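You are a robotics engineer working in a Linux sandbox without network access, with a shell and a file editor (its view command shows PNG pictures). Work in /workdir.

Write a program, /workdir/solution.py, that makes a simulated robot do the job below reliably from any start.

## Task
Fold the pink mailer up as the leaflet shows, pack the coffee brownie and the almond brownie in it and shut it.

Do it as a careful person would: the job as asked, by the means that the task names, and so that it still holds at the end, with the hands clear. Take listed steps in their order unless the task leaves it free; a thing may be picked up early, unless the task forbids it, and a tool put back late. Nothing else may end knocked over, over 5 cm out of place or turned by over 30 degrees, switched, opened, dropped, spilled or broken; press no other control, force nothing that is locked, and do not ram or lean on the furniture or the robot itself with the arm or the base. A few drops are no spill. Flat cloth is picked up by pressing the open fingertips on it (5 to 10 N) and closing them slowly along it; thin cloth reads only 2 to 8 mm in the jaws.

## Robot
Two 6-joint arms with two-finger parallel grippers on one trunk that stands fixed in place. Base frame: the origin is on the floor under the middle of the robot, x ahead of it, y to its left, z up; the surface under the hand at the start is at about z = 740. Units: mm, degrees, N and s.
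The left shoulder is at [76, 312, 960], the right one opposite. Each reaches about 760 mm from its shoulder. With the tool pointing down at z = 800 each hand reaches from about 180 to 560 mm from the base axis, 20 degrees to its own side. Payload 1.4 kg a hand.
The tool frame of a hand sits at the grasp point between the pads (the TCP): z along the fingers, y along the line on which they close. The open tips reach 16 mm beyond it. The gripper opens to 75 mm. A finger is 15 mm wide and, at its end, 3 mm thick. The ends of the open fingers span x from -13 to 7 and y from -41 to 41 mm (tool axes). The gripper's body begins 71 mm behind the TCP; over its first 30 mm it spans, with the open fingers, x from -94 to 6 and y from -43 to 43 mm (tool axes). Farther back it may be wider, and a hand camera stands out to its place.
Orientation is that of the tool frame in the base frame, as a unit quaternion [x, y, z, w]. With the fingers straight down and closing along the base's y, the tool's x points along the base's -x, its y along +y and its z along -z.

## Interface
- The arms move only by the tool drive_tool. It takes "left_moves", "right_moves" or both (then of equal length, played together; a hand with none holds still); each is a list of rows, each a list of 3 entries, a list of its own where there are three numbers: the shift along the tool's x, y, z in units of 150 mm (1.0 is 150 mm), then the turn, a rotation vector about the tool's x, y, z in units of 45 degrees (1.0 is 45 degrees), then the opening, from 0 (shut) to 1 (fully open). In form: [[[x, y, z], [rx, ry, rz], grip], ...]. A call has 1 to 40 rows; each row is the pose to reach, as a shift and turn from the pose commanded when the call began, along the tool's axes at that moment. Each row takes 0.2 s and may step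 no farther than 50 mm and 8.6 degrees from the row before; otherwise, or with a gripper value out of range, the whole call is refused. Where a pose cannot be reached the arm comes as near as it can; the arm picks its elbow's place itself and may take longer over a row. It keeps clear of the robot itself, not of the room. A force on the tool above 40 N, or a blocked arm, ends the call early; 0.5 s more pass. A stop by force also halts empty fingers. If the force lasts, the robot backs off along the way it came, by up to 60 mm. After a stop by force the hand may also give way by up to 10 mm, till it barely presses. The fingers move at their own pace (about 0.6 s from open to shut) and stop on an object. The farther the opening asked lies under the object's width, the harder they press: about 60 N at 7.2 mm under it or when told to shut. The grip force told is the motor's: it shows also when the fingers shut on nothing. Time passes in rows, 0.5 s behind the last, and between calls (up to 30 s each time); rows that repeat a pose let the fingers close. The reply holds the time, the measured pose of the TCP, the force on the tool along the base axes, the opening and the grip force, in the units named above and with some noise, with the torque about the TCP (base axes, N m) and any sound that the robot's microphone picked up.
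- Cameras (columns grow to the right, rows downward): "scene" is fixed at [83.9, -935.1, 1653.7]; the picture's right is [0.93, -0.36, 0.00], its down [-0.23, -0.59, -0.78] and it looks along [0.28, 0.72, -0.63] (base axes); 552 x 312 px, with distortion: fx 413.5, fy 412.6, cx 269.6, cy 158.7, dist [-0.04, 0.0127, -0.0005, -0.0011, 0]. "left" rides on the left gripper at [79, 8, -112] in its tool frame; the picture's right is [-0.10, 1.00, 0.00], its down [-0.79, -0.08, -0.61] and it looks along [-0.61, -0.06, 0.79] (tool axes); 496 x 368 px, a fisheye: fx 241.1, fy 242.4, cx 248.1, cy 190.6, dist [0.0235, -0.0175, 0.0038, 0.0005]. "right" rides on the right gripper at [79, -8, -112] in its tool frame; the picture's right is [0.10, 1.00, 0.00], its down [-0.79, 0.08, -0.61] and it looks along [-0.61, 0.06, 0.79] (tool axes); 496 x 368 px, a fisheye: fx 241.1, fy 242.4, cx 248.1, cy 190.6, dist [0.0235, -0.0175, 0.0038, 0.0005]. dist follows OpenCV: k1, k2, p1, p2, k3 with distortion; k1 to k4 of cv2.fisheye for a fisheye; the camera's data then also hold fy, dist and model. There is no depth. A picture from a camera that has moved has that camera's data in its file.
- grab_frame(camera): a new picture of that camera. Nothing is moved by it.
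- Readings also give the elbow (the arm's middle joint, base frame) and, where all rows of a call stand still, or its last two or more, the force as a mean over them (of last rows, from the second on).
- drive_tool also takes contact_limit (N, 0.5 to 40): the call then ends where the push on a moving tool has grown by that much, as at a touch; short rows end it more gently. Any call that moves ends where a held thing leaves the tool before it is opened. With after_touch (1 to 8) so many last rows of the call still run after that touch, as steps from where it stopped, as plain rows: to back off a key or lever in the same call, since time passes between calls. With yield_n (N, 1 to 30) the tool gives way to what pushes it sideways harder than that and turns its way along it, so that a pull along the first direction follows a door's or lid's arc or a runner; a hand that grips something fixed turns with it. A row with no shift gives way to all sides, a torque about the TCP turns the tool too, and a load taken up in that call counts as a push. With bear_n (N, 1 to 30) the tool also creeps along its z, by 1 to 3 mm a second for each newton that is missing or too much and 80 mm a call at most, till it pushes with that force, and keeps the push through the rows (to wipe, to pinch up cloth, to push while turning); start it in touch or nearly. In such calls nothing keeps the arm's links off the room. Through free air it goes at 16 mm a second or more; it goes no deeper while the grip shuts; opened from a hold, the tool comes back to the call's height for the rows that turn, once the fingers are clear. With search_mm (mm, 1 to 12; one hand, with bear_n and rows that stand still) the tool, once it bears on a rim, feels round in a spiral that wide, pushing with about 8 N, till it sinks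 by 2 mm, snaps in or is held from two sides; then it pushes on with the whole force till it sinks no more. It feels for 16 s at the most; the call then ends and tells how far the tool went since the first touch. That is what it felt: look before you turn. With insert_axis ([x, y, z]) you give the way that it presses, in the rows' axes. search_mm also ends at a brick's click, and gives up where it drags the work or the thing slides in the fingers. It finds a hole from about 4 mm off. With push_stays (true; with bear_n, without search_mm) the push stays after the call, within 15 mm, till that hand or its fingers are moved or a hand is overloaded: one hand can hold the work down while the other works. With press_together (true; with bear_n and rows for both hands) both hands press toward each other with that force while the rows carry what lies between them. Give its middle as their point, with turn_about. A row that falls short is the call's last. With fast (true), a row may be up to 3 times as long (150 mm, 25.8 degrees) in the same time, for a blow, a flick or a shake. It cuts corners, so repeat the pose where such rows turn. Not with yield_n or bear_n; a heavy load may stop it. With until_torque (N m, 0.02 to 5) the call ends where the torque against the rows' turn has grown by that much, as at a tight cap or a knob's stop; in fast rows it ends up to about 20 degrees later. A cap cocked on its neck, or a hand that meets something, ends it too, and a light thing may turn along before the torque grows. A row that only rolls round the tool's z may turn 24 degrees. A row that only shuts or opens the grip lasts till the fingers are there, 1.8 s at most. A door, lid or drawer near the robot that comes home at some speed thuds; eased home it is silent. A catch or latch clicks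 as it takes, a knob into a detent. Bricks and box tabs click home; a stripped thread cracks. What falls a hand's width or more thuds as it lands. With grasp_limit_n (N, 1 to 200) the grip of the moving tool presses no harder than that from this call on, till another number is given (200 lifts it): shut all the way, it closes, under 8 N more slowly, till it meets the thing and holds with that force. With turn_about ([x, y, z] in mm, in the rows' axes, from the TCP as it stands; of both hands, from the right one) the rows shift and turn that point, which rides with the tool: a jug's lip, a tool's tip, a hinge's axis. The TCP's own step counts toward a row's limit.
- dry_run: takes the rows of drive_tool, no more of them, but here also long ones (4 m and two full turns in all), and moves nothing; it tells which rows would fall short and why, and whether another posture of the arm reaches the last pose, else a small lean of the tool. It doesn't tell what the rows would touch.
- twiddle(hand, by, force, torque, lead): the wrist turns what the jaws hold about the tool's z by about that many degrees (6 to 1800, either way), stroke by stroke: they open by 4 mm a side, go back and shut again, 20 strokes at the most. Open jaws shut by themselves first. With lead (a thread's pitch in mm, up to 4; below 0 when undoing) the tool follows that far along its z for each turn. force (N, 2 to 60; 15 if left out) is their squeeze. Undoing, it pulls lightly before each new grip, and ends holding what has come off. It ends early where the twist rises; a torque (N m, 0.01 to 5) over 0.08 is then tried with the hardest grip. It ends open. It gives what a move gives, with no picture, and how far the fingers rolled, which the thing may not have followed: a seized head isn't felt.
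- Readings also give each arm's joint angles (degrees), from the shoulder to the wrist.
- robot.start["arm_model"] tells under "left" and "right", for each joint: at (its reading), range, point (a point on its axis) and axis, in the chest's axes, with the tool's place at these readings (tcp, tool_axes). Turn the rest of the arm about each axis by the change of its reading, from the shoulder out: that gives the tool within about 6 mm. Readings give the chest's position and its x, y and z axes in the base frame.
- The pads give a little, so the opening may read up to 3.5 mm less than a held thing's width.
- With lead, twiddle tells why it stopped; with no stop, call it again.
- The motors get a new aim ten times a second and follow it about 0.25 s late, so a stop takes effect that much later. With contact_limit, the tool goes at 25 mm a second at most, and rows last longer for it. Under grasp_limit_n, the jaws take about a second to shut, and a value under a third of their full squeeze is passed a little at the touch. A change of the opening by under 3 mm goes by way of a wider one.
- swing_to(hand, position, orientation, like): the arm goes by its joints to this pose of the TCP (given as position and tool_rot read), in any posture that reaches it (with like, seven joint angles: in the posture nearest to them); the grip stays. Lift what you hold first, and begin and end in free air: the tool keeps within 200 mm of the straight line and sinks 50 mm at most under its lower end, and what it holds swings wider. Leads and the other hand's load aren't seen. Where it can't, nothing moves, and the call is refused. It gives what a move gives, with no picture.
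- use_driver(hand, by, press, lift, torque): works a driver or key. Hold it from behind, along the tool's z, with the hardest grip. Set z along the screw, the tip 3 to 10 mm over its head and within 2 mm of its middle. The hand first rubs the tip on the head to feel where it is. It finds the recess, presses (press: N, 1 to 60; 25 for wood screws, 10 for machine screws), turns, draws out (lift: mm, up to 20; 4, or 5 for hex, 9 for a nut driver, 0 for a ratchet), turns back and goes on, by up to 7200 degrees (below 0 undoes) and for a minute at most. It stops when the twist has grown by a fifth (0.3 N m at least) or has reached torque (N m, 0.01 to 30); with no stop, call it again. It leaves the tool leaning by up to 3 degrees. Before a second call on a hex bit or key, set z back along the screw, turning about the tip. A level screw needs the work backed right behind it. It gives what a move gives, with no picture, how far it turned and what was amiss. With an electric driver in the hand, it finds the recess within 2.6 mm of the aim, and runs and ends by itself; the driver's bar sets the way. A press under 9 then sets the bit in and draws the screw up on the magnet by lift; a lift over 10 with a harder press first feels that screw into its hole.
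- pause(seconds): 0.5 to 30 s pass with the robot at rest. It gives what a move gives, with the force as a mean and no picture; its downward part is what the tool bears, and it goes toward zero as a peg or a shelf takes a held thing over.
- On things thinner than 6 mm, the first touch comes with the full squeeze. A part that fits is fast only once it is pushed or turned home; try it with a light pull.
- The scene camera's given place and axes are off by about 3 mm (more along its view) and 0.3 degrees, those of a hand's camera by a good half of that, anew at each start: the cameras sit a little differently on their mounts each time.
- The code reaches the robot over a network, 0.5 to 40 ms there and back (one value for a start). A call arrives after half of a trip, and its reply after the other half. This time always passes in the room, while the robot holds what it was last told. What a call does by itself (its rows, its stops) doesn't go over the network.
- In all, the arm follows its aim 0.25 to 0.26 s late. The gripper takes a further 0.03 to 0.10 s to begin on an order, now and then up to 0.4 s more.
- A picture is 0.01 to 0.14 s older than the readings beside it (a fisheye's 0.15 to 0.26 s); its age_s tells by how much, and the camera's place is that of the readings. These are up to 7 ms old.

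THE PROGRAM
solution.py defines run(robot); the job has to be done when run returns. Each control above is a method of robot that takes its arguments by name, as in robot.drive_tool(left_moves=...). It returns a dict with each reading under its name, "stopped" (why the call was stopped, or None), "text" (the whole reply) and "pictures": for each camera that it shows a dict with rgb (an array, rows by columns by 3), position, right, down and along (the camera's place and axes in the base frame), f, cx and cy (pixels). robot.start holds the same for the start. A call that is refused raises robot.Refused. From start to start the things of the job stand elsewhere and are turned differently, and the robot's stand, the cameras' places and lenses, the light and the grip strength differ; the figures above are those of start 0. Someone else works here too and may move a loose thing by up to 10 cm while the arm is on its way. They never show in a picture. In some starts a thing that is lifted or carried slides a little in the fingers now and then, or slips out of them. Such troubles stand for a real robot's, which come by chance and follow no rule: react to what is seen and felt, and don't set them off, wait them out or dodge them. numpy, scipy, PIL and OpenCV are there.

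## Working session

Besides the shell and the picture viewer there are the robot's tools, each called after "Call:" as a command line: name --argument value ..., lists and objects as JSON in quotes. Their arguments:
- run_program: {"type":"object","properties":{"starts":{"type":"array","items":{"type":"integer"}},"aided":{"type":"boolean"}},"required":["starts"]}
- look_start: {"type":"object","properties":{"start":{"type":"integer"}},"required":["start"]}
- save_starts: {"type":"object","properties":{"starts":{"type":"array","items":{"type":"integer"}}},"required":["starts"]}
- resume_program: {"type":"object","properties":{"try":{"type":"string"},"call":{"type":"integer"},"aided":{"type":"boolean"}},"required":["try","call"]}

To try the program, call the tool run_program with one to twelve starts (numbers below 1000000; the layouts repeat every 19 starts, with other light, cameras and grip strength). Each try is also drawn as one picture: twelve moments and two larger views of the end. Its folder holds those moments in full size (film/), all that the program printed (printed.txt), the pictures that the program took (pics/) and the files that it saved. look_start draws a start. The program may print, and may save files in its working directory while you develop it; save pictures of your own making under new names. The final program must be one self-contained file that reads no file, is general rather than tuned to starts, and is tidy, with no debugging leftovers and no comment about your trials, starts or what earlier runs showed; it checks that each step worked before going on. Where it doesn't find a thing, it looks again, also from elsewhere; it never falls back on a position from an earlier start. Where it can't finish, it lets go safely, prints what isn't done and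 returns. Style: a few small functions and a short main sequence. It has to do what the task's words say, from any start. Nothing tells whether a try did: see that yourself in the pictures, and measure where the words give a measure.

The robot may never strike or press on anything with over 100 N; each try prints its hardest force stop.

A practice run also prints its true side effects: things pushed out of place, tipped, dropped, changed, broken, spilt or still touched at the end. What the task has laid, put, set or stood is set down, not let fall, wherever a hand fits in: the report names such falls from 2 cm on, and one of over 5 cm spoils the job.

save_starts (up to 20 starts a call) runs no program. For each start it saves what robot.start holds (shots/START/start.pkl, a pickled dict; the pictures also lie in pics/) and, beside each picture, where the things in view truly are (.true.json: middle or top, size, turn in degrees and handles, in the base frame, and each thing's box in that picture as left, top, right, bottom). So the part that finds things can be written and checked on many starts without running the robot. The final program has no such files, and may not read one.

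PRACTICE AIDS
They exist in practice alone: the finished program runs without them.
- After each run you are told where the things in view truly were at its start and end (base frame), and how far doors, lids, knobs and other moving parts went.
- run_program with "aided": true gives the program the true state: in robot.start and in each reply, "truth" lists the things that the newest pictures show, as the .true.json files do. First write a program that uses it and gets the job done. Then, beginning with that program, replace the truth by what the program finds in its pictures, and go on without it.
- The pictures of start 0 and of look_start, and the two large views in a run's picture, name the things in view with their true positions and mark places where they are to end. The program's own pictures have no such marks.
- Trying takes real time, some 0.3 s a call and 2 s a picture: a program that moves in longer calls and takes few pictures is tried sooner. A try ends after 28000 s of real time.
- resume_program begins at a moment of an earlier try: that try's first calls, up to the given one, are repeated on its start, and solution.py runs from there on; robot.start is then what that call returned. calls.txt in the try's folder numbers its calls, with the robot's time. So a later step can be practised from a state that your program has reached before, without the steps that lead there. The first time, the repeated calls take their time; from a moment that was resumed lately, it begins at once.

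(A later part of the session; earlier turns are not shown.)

```bash
cd /workdir; wc -l dev/*.py
```

```text
    13 dev/a_balls.py
    24 dev/a_err.py
    34 dev/a_fric.py
    13 dev/a_grip.py
    11 dev/a_ident.py
    45 dev/a_outl.py
    26 dev/a_views.py
    12 dev/balls.py
    26 dev/bot0.py
    38 dev/cam.py
    17 dev/draw.py
    42 dev/dry.py
    28 dev/e1.py
    19 dev/e10.py
    21 dev/e11.py
    18 dev/e12.py
    25 dev/e13.py
    21 dev/e14.py
    19 dev/e15.py
    13 dev/e16.py
     6 dev/e17.py
    13 dev/e18.py
     8 dev/e19.py
    27 dev/e2.py
    15 dev/e20.py
     7 dev/e21.py
    12 dev/e22.py
    23 dev/e3.py
    21 dev/e4.py
    22 dev/e5.py
    30 dev/e6.py
    25 dev/e7.py
    37 dev/e8.py
    40 dev/e9.py
    39 dev/e_ident.py
    18 dev/e_views.py
    52 dev/geo.py
   100 dev/harness.py
    93 dev/kin.py
    74 dev/loc.py
     8 dev/mk.py
    18 dev/mont.py
    33 dev/outl0.py
    94 dev/p1_math.py
   316 dev/p2_arm.py
    42 dev/p3_cam.py
    70 dev/p4_model.py
    52 dev/p5_see.py
    53 dev/p6_moves.py
   234 dev/p7_fold.py
    82 dev/p8_lid.py
    13 dev/pics.py
    11 dev/rect0.py
   175 dev/sim.py
    11 dev/t_arm.py
    17 dev/util.py
  2356 total
```

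```bash
cd /workdir/dev; cat p1_math.py p2_arm.py p3_cam.py p4_model.py
```

```text
"""Folds the mailer blank into a box, packs both brownies and shuts the lid. Units: mm, degrees, N."""
import re

import cv2
import numpy as np
from scipy.spatial.transform import Rotation

X, Y, Z = np.eye(3)


class NotDone(Exception):
    """A step of the job could not be finished."""


# ---------------------------------------------------------------- poses

def unit(v):
    v = np.asarray(v, float)
    return v / np.linalg.norm(v)


def sin(degrees):
    return np.sin(np.radians(degrees))


def cos(degrees):
    return np.cos(np.radians(degrees))


def heading(v):
    return np.degrees(np.arctan2(v[1], v[0]))


def wrap(degrees):
    return (degrees + 180) % 360 - 180


def turn(vector):
    """The rotation matrix of a rotation vector."""
    return cv2.Rodrigues(np.radians(np.asarray(vector, float)))[0]


def turn_of(R):
    return Rotation.from_matrix(R).as_rotvec(degrees=True)


def pose(p=(0, 0, 0), R=None):
    T = np.eye(4)
    T[:3, 3] = p
    if R is not None:
        T[:3, :3] = R
    return T


def nudge(x):
    return pose(x[:3], turn(x[3:6]))


def inv(T):
    return pose(-T[:3, :3].T @ T[:3, 3], T[:3, :3].T)


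def apply(T, p):
    return np.asarray(p, float) @ T[:3, :3].T + T[:3, 3]


def hinge(point, vector):
    R = turn(vector)
    return pose(np.asarray(point, float) - R @ np.asarray(point, float), R)


def apart(A, B):
    """The shift and the turn that lead from pose A to pose B."""
    return np.r_[B[:3, 3] - A[:3, 3], turn_of(B[:3, :3] @ A[:3, :3].T)]


def between(A, B, share):
    d = share * apart(A, B)
    return pose(A[:3, 3] + d[:3], turn(d[3:]) @ A[:3, :3])


def facing(along, camera):
    """The tool's orientation with the fingers along one direction and the camera's side towards another."""
    z = unit(along)
    x = unit(np.asarray(camera, float) - z * np.dot(camera, z))
    return np.column_stack([x, np.cross(z, x), z])


def slopes(function, x, step=0.01):
    """A function's value and its derivatives."""
    value = function(x)
    return value, np.array([(function(x + step * e) - value) / step for e in np.eye(len(x))]).T


# ---------------------------------------------------------------- arms

SHOULDER, UPPER, FORE, CRANK, WRIST = 20.0, 264.0, 252.25, 13.772, 73.8
WRIST_IN_TOOL = np.array([-44.0, 0.0, -166.55])
TIP = np.array([0.0, 0.0, 16.0])
LOW = np.array([-148, -88, 2, -88, 2, -118]) + 3.0
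HIGH = np.array([173, 118, 175, 88, 178, 118]) - 3.0
FRICTION = np.array([0.25, 0.95, 0.75, 0.55, 0.55, 0.55])
STIFFNESS = np.array([80, 80, 80, 10, 10, 10]) * 1000 * np.pi / 180
ERROR_SPREAD = np.r_[[2.5] * 6, 15, 15, 5, 0.7, 0.7, 0.7, 1.2, 1.2, 1.2, 0.2, 0.2, 0.2, 0.3, 0.3, 0.3, [0.15] * 6]
HAND = np.array([(-44, 0, -135, 32), (-44, 0, -108, 32), (80, 0, -118, 19), (45, 0, -121, 9), (15, 0, -121, 9)]
                + [(x, y, -83, 17) for x in (-84, -60, -36, -10) for y in (-36, -12, 12, 36)], float)
FINGER = np.array([(1.5, 1, 14.5, 1.8), (-6, 1, 14.5, 1.8), (1, 2, 4, 2.5), (-15, 2, 4, 2.5), (0, 3.5, -9, 4), (-13, 3.5, -9, 4),
                   (-26, 3.5, -9, 4), (-3, 6.5, -24, 7), (-20, 6.5, -24, 7), (-36, 6.5, -24, 7), (-6, 11, -42, 11),
                   (-27, 11, -42, 11), (-48, 11, -42, 11), (-8, 17, -60, 13), (-34, 17, -60, 13), (-60, 15, -58, 13), (-86, 12, -62, 12)])
FLIP = np.diag([-1.0, 1.0, -1.0])
ROBOT = pose([0, 0, 741.5], turn(Z * -90))


def loads(q):
    """The shares of their greatest weight that the three pitch joints bear."""
    hand = 1.7 * sin(q[1] + q[2] + q[3])
    fore = hand + 5.2 * sin(q[1] + q[2] - CRANK)
    return np.array([(fore + 8.5 * sin(q[1])) / 12, fore / 6, hand / 1.7])


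class Arm:
    """One arm: its kinematics, the errors of its readings and what it was last told."""

    def __init__(self, start, name):
        self.name, self.side = name, 1 if name == "right" else -1
        chest = pose(start["chest position"], Rotation.from_matrix(np.array(start["chest axes"]).T).as_matrix())
        self.base = chest @ pose([60, -300 * self.side, 0])
        self.mirror = np.diag([1.0, self.side, 1.0, 1.0])
        self.error = np.zeros(len(ERROR_SPREAD))
        self.sights = []
        self.lead, self.drag, self.push, self.grip = np.zeros(6), np.zeros((2, 6)), np.zeros(3), 1.0
        self.command, self.point = None, TIP
        self.read(start)
        self.q = self.angles.copy()

    def read(self, reply):
        self.reading = pose(reply[self.name + "_position"], Rotation.from_quat(reply[self.name + "_tool_rot"]).as_matrix())
        self.angles = self.inverse(self.reading)
        self.gap = reply[self.name + "_finger_gap"]
        self.force = np.array(reply[self.name + "_contact_force"])

    def rest(self):
        self.command, self.q, self.lead, self.push = self.reading, self.angles, np.zeros(6), np.zeros(3)

    def forward(self, q):
        pitch, fore = q[1] + q[2] + q[3] - 180, q[1] + q[2] - CRANK
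        out = SHOULDER + UPPER * sin(q[1]) + FORE * sin(fore) - WRIST * sin(pitch)
        up = UPPER * cos(q[1]) + FORE * cos(fore) - WRIST * cos(pitch)
        R = turn(Z * q[0]) @ turn(Y * pitch) @ turn(X * (90 - q[4])) @ turn(Z * -q[5]) @ FLIP
        T = pose(np.array([out * cos(q[0]), out * sin(q[0]), up]) - R @ WRIST_IN_TOOL, R)
        return self.base @ self.mirror @ T @ self.mirror

    def inverse(self, T):
        """The joint angles for a pose as it is read; they may lie beyond the limits."""
        T = self.mirror @ inv(self.base) @ T @ self.mirror
        wrist = apply(T, WRIST_IN_TOOL)
        swing = heading(wrist)
        M = turn(Z * -swing) @ T[:3, :3] @ FLIP
        pitch, lean = np.degrees([np.arctan2(M[0, 2], M[2, 2]), np.arcsin(np.clip(-M[1, 2], -1, 1))])
        out = np.hypot(*wrist[:2]) - SHOULDER + WRIST * sin(pitch)
        up = wrist[2] + WRIST * cos(pitch)
        bend = np.degrees(np.arccos(np.clip((out ** 2 + up ** 2 - UPPER ** 2 - FORE ** 2) / (2 * UPPER * FORE), -1, 1)))
        raised = heading([up, out]) - heading([UPPER + FORE * cos(bend), FORE * sin(bend)])
        elbow = bend + CRANK
        return np.array([swing, raised, elbow, pitch + 180 - raised - elbow, 90 - lean, -heading([M[1, 1], M[1, 0]])])

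    def slack(self, q, lead, error):
        return error[:6] + np.r_[0, error[18:21] * loads(q), 0, 0] + error[21:27] * lead

    def truly(self, q, lead=None, error=None):
        """Where the tool really is when the joints read q."""
        error = self.error if error is None else error
        slack = self.slack(q, self.lead if lead is None else lead, error)
        return self.base @ nudge(error[6:12]) @ inv(self.base) @ self.forward(q + slack)

    def joints_for(self, T):
        """The readings at which the tool really is at this pose."""
        q = self.inverse(self.base @ inv(nudge(self.error[6:12])) @ inv(self.base) @ T)
        return q - self.slack(q, self.lead, self.error)

    def room(self, T):
        """By how many degrees the joints stay within their limits at this pose."""
        q = self.joints_for(T)
        return min((q - LOW).min(), (HIGH - q).min(), q[2] - CRANK - 8)

    @property
    def aim(self):
        return self.truly(self.q)

    @property
    def place(self):
        return self.truly(self.angles)

    def balls(self, q, gap):
        """Spheres (x, y, z, radius) that cover the arm from the shoulder to the fingertips."""
        T = self.truly(q)
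        shift = T @ inv(self.forward(q))
        pitch, fore = q[1] + q[2] + q[3], q[1] + q[2] - CRANK
        shoulder = np.array([SHOULDER, 0, 0])
        elbow = shoulder + UPPER * np.array([sin(q[1]), 0, cos(q[1])])
        knuckle = elbow + FORE * np.array([sin(fore), 0, cos(fore)])
        wrist = knuckle + WRIST * np.array([sin(pitch), 0, cos(pitch)])
        crook = elbow + 60 * np.array([-cos(q[1] + q[2]), 0, sin(q[1] + q[2])])
        links = np.vstack([np.linspace(shoulder, elbow, 7), np.linspace(crook, knuckle, 8),
                           wrist + np.outer([0, 45, 75], [-cos(pitch), 0, sin(pitch)])])
        links = apply(shift @ self.base @ self.mirror @ pose(R=turn(Z * q[0])), links)
        fingers = [FINGER[:, :3] * [1, s, 1] + [0, s * gap / 2, 0] for s in (1, -1)]
        return np.c_[np.vstack([links, apply(T, np.vstack([HAND[:, :3], *fingers]))]),
                     np.r_[[38] * 6, 48, 46, [32] * 6, 42, 36, 36, 34, HAND[:, 3], FINGER[:, 3], FINGER[:, 3]]]

    def camera_pose(self, q, lead, mount, error):
        return self.truly(q, lead, error) @ mount @ nudge(error[12:18])

    def calibrate(self):
        """Fits the errors of the readings to the camera poses that were seen."""
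        def misfit(x):
            rows = [weight @ apart(np.eye(4), inv(seen) @ self.camera_pose(q, lead, mount, x))
                    for q, lead, mount, seen, weight in self.sights]
            return np.concatenate(rows + [x / ERROR_SPREAD])

        for _ in range(3):
            value, J = slopes(misfit, self.error)
            self.error = self.error - np.linalg.lstsq(J, value, rcond=None)[0]

    def row(self, q, grip, push, point):
        """The next commanded pose: it leads the joints by their friction and by the force that is asked."""
        self.lead = np.clip(self.lead + (q - self.q) / 0.15, -1, 1)
        self.q, self.grip, self.push, self.point = q, grip, push, point
        told = q + self.lead * FRICTION * np.r_[1, 0.6 + 0.7 * loads(q)[0], 1, 1, 1, 1]
        told = told + (self.drag[0] * (1 - self.lead) + self.drag[1] * (1 + self.lead)) / 2
        if push.any():
            told = told + slopes(lambda a: apply(self.forward(a), point), q)[1].T @ push * 180 / np.pi / STIFFNESS
        return self.forward(np.clip(told, LOW - 2, HIGH + 2))

    def learn(self, moved):
        """Takes what is left of a free move as friction, and leads each joint towards its aim again."""
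        short = self.q - self.angles
        for j in np.flatnonzero((moved * self.lead > 0.1) | (short * self.lead > 0.1)):
            if abs(self.lead[j]) > 0.9:
                way = int(self.lead[j] > 0)
                self.drag[way, j] = np.clip(self.drag[way, j] + 0.8 * short[j], -1, 1)
        self.lead = np.where(abs(short) > 0.2, np.sign(short), self.lead)


def clearance(a, b):
    """The least distance between two sets of spheres."""
    return (np.linalg.norm(a[:, None, :3] - b[None, :, :3], axis=2) - a[:, None, 3] - b[None, :, 3]).min()


def spot(p, lean=(0, 0), camera=-90):
    """A fingertip's pose: its place, how far the hand leans towards x and y, and the heading of the camera's side."""
    along = -np.r_[np.tan(np.radians(lean)), 1]
    return pose(p, facing(along, [cos(camera), sin(camera), 0]))


class Path:
    """The rows of one arm, from where it was last sent.

    They are given as poses of a point of the tool in a frame whose x points to the arm's own side.
    """

    def __init__(self, arm, frame=ROBOT, tip=TIP):
        self.arm, self.rows, self.q, self.grip = arm, [], arm.q, arm.grip
        self.frame, self.tool = frame @ np.diag([arm.side, 1, 1, 1]), pose(-np.asarray(tip, float)) @ arm.mirror
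        self.T, self.push = self.local(arm.aim), arm.push @ self.frame[:3, :3]

    def local(self, T):
        return inv(self.frame) @ T @ inv(self.tool)

    def joints(self, T):
        return self.arm.joints_for(self.frame @ T @ self.tool)

    def add(self, q):
        self.q = np.clip(q, LOW, HIGH)
        self.rows.append((self.q, self.grip, self.frame[:3, :3] @ self.push, inv(self.tool)[:3, 3]))

    def to(self, goal=None, pace=30.0, push=None, rows=1):
        """A straight move, at so many mm a row, while the force at the point changes to the one given."""
        start, first = self.T, self.push
        goal = start if goal is None else goal
        push = first if push is None else np.asarray(push, float)
        d = apart(start, goal)
        n = int(np.ceil(max(rows, np.linalg.norm(d[:3]) / pace, np.linalg.norm(d[3:]) / min(6, pace / 2.5),
                            np.linalg.norm(push - first) / 3) - 1e-6))
        for i in range(1, n + 1):
            self.push = first + (push - first) * i / n
            self.add(self.joints(between(start, goal, i / n)))
        self.T = goal
        return self

    def by(self, shift, **how):
        return self.to(pose(shift) @ self.T, **how)

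    def swing(self, goal):
        """A move by the joints, which never sinks under its lower end."""
        first, last = self.q, np.clip(self.joints(goal), LOW, HIGH)
        trail = [self.arm.truly(first + (last - first) * s) for s in np.linspace(0, 1, 9)]
        steps = np.array([apart(a, b) for a, b in zip(trail, trail[1:])]).reshape(8, 2, 3)
        n = int(8 * (np.linalg.norm(steps, axis=2) / [34, 6]).max()) + 1
        for i in range(1, n + 1):
            T = self.local(self.arm.truly(first + (last - first) * i / n))
            T[2, 3] = max(T[2, 3], min(self.T[2, 3], goal[2, 3]))
            self.add(self.joints(T))
        self.T = goal
        return self

    def jaws(self, gap, rows=0):
        self.grip = float(np.clip(gap / 75, 0, 1))
        return self.wait(rows)

    def wait(self, rows):
        for _ in range(rows):
            self.add(self.q)
        return self


class Hands:
    """Both arms, and the calls that move them."""

    heard = ""

    def __init__(self, robot):
        self.robot = robot
        self.left, self.right = Arm(robot.start, "left"), Arm(robot.start, "right")
        self.both = (self.left, self.right)

    def path(self, arm, tip=TIP):
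        return Path(arm, self.box, tip)

    def other(self, arm):
        return self.left if arm is self.right else self.right

    def heed(self, reply):
        self.reply = reply
        self.heard += " ".join(re.findall("heard: (.*)", reply["text"]))
        for arm in self.both:
            arm.read(reply)

    def anchor(self, arm):
        """Sends an arm to where it is, so that its commanded pose is known again."""
        arm.rest()
        self.heed(self.robot.swing_to(hand=arm.name, position=arm.command[:3, 3].tolist(),
                                      orientation=Rotation.from_matrix(arm.command[:3, :3]).as_quat().tolist()))

    def send(self, rows, **options):
        """Drives through the first of these poses in one call; gives the ones that are left."""
        arms, steps = list(rows[0]), []
        last = {arm: arm.command for arm in arms}
        for row in rows:
            n = int((np.linalg.norm([apart(last[arm], row[arm][0]).reshape(2, 3) for arm in arms], axis=2) / [47, 7]).max()) + 1
            steps += [{arm: (between(last[arm], row[arm][0], k / n), row[arm][1]) for arm in arms} for k in range(1, n + 1)]
            last = {arm: row[arm][0] for arm in arms}
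        moves, count = {arm.name + "_moves": [] for arm in arms}, 0
        while count < min(40, len(steps)) and all(not m or np.linalg.norm(m[-1][1]) < 2.3 for m in moves.values()):
            for arm, (T, grip) in steps[count].items():
                D = inv(arm.command) @ T
                moves[arm.name + "_moves"].append([(D[:3, 3] / 150).tolist(), (turn_of(D[:3, :3]) / 45).tolist(), grip])
            count += 1
        self.heed(self.robot.drive_tool(**moves, **options))
        unheld = re.search(r"row (\d+).*left the tool", self.reply["stopped"] or "")
        if unheld:
            idle = {arm: (arm.command, arm.grip) for arm in self.both if arm.command is not None}
            for arm in self.both:
                arm.command = arm.reading
            return [{**idle, **row} for row in steps[min(int(unheld[1]), len(steps) - 1):]]
        for arm in arms:
            arm.command = steps[count - 1][arm][0]
        return steps[count:]

    def play(self, *paths, **options):
        """Runs the paths side by side; False where a force cut them short."""
        count = max(len(path.rows) for path in paths)
        for path in paths:
            if path.arm.command is None:
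                self.anchor(path.arm)
            path.wait(count - len(path.rows))
        rows = [{path.arm: (path.arm.row(*path.rows[i]), path.rows[i][1]) for path in paths} for i in range(count)]
        while rows:
            rows = self.send(rows, **options)
            if self.reply["stopped"] and "left the tool" not in self.reply["stopped"]:
                for arm in self.both:
                    arm.rest()
                return False
            if "out of reach" in self.reply["text"]:
                for path in paths:
                    path.arm.command = None
                raise NotDone("an arm could not follow its path")
        return True

    def place(self, *paths, within=1.5):
        """Runs free moves and corrects their ends by the readings."""
        for _ in range(4):
            before = [path.arm.angles for path in paths]
            if not self.play(*[path.wait(2) for path in paths]):
                return False
            off = [path.arm for path in paths if np.linalg.norm(apart(path.arm.place, path.arm.aim)[:3]) > within]
            for path, angles in zip(paths, before):
                lead = path.arm.lead
                path.arm.learn(path.arm.angles - angles)
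                if path.arm not in off:
                    path.arm.lead = lead
            if not off:
                break
            paths = [Path(arm) for arm in off]
        return True

    def look(self, name):
        return Camera(self.robot.grab_frame(camera=name)["pictures"][name])


# ---------------------------------------------------------------- cameras

class Camera:
    """A picture with its lens and its pose (x right, y down, z along the view)."""

    def __init__(self, picture):
        self.rgb = np.ascontiguousarray(picture["rgb"])
        self.focal = np.array([picture["f"], picture.get("fy", picture["f"])], float)
        self.centre = np.array([picture["cx"], picture["cy"]], float)
        self.dist = np.array(picture.get("dist", np.zeros(5)), float)
        self.fisheye = picture.get("model") == "fisheye"
        axes = np.column_stack([picture["right"], picture["down"], picture["along"]])
        self.pose = pose(picture["position"], Rotation.from_matrix(axes).as_matrix())

    def pixels(self, p):
        """Pixels of points given in the camera's own frame; -1000 where they lie behind it."""
        k, r = self.dist, np.hypot(p[..., 0], p[..., 1]) + 1e-9
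        theta = np.arctan2(r, p[..., 2])
        if self.fisheye:
            t2 = theta ** 2
            xy = p[..., :2] * (theta * (1 + t2 * (k[0] + t2 * (k[1] + t2 * (k[2] + t2 * k[3])))) / r)[..., None]
        else:
            z = np.maximum(p[..., 2], 1e-3)
            x, y = p[..., 0] / z, p[..., 1] / z
            r2 = np.minimum(x * x + y * y, 4)
            g = 1 + r2 * (k[0] + r2 * (k[1] + r2 * k[4]))
            xy = np.stack([x * g + 2 * k[2] * x * y + k[3] * (r2 + 2 * x * x),
                           y * g + 2 * k[3] * x * y + k[2] * (r2 + 2 * y * y)], -1)
        return np.where((theta < (1.4 if self.fisheye else 1.0))[..., None], xy * self.focal + self.centre, -1000.0)

    def project(self, points):
        return self.pixels(apply(inv(self.pose), points))

    def sample(self, image, px):
        shape = px.shape[:-1]
        flat = px.reshape(-1, 2).astype(np.float32)
        pad = -len(flat) % 1000
        flat = np.vstack([flat, np.zeros((pad, 2), np.float32)]).reshape(-1, 1000, 2)
        out = cv2.remap(image, flat, None, cv2.INTER_LINEAR)
        return out.reshape((-1,) + image.shape[2:])[:int(np.prod(shape))].reshape(shape + image.shape[2:])


# ---------------------------------------------------------------- the mailer
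# Its frame: x to the right, y towards the lid, z up, from the middle of the floor's card.

TABLE, CARD = 740.0, 3.0
SIDE, END, HEIGHT = 98.3, 61.5, 63.0
EAR, RIM, INNER, LID, WING = 94.8, 161.5, 168.1, 244.2, 87.0


def mirrored(half):
    return half + [(-x, y) for x, y in half[::-1]]


def panels():
    """Each panel's parent, a point and the axis of its crease, and its outline in the flat blank."""
    notch = [(0, -114.8), (7.1, -117.5), (10.5, -124.5)]
    parts = {"floor": (None, None, None, mirrored([(SIDE, -END), (SIDE, END)])),
             "front": ("floor", (0, -END), -X, mirrored(notch + [(EAR, -124.5), (EAR, -END)])),
             "back": ("floor", (0, END), X, mirrored([(EAR, END), (EAR, END + HEIGHT)])),
             "lid": ("back", (0, END + HEIGHT), X, mirrored([(WING, END + HEIGHT), (WING, LID)])),
             "tuck": ("lid", (0, LID), X, mirrored([(82.8, LID), (82.8, 284), (77, 295), (67, 301)]))}
    ear = [(EAR, 64), (153.2, 64), (153.2, 107.5), (128, 121.2), (EAR, 123.5)]
    wing = [(WING, 126), (107.5, 132.8), (126.3, 152), (141.7, 176.5), (141.7, 220), (WING, 238)]
    inner = [(INNER, 59.3), (230.4, 56.8), (230.4, 44), (233.2, 43), (233.2, 22), (230.4, 21)]
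    for s in (1, -1):
        def part(parent, x, outline, flip=1):
            return parent, (s * x, 0), -s * Y, [(s * u, flip * v) for u, v in outline][::s * flip]

        parts["front ear", s] = part("front", EAR, ear, -1)
        parts["back ear", s] = part("back", EAR, ear)
        parts["wing", s] = part("lid", WING, wing)
        parts["outer", s] = part("floor", SIDE, [(SIDE, -END), (RIM, -END), (RIM, END), (SIDE, END)])
        parts["rim", s] = part(("outer", s), RIM, [(RIM, -59.6), (INNER, -59.3), (INNER, 59.3), (RIM, 59.6)])
        parts["inner", s] = part(("rim", s), INNER, [(u, -v) for u, v in inner] + inner[::-1])
    return parts


PANELS = panels()


def folded(name, angles):
    """Takes points of a panel from the flat blank to where these angles put them."""
    parent, point, axis, _ = PANELS[name]
    if parent is None:
        return np.eye(4)
    return folded(parent, angles) @ hinge((*point, 0), axis * angles.get(name, 0))


def on_card(points):
    """Which points of the plane lie on the flat blank."""
    outlines = [np.float32(outline) for *_, outline in PANELS.values()]
    return np.array([any(cv2.pointPolygonTest(o, (float(x), float(y)), False) >= 0 for o in outlines) for x, y in points])


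def cut_edges(name, step=3.0):
    """Points along a panel's free edges, and the outward directions there."""
    corners = np.array(PANELS[name][3], float)
    points, outward = [], []
    for a, b in zip(corners, np.roll(corners, -1, 0)):
        n = int(np.linalg.norm(b - a) / step)
        points += [a + (b - a) * (i + 0.5) / n for i in range(n)]
        outward += [unit([b[1] - a[1], a[0] - b[0]]) for _ in range(n)]
    points, outward = np.array(points), np.array(outward)
    free = ~(on_card(points + 1.0 * outward) | on_card(points + 5.0 * outward))
    return np.c_[points, np.full(len(points), CARD / 2)][free], np.c_[outward, np.zeros(len(points))][free]


EDGES = {name: cut_edges(name) for name in PANELS}
OUTLINE, OUTWARD = (np.vstack(column) for column in zip(*EDGES.values()))
```

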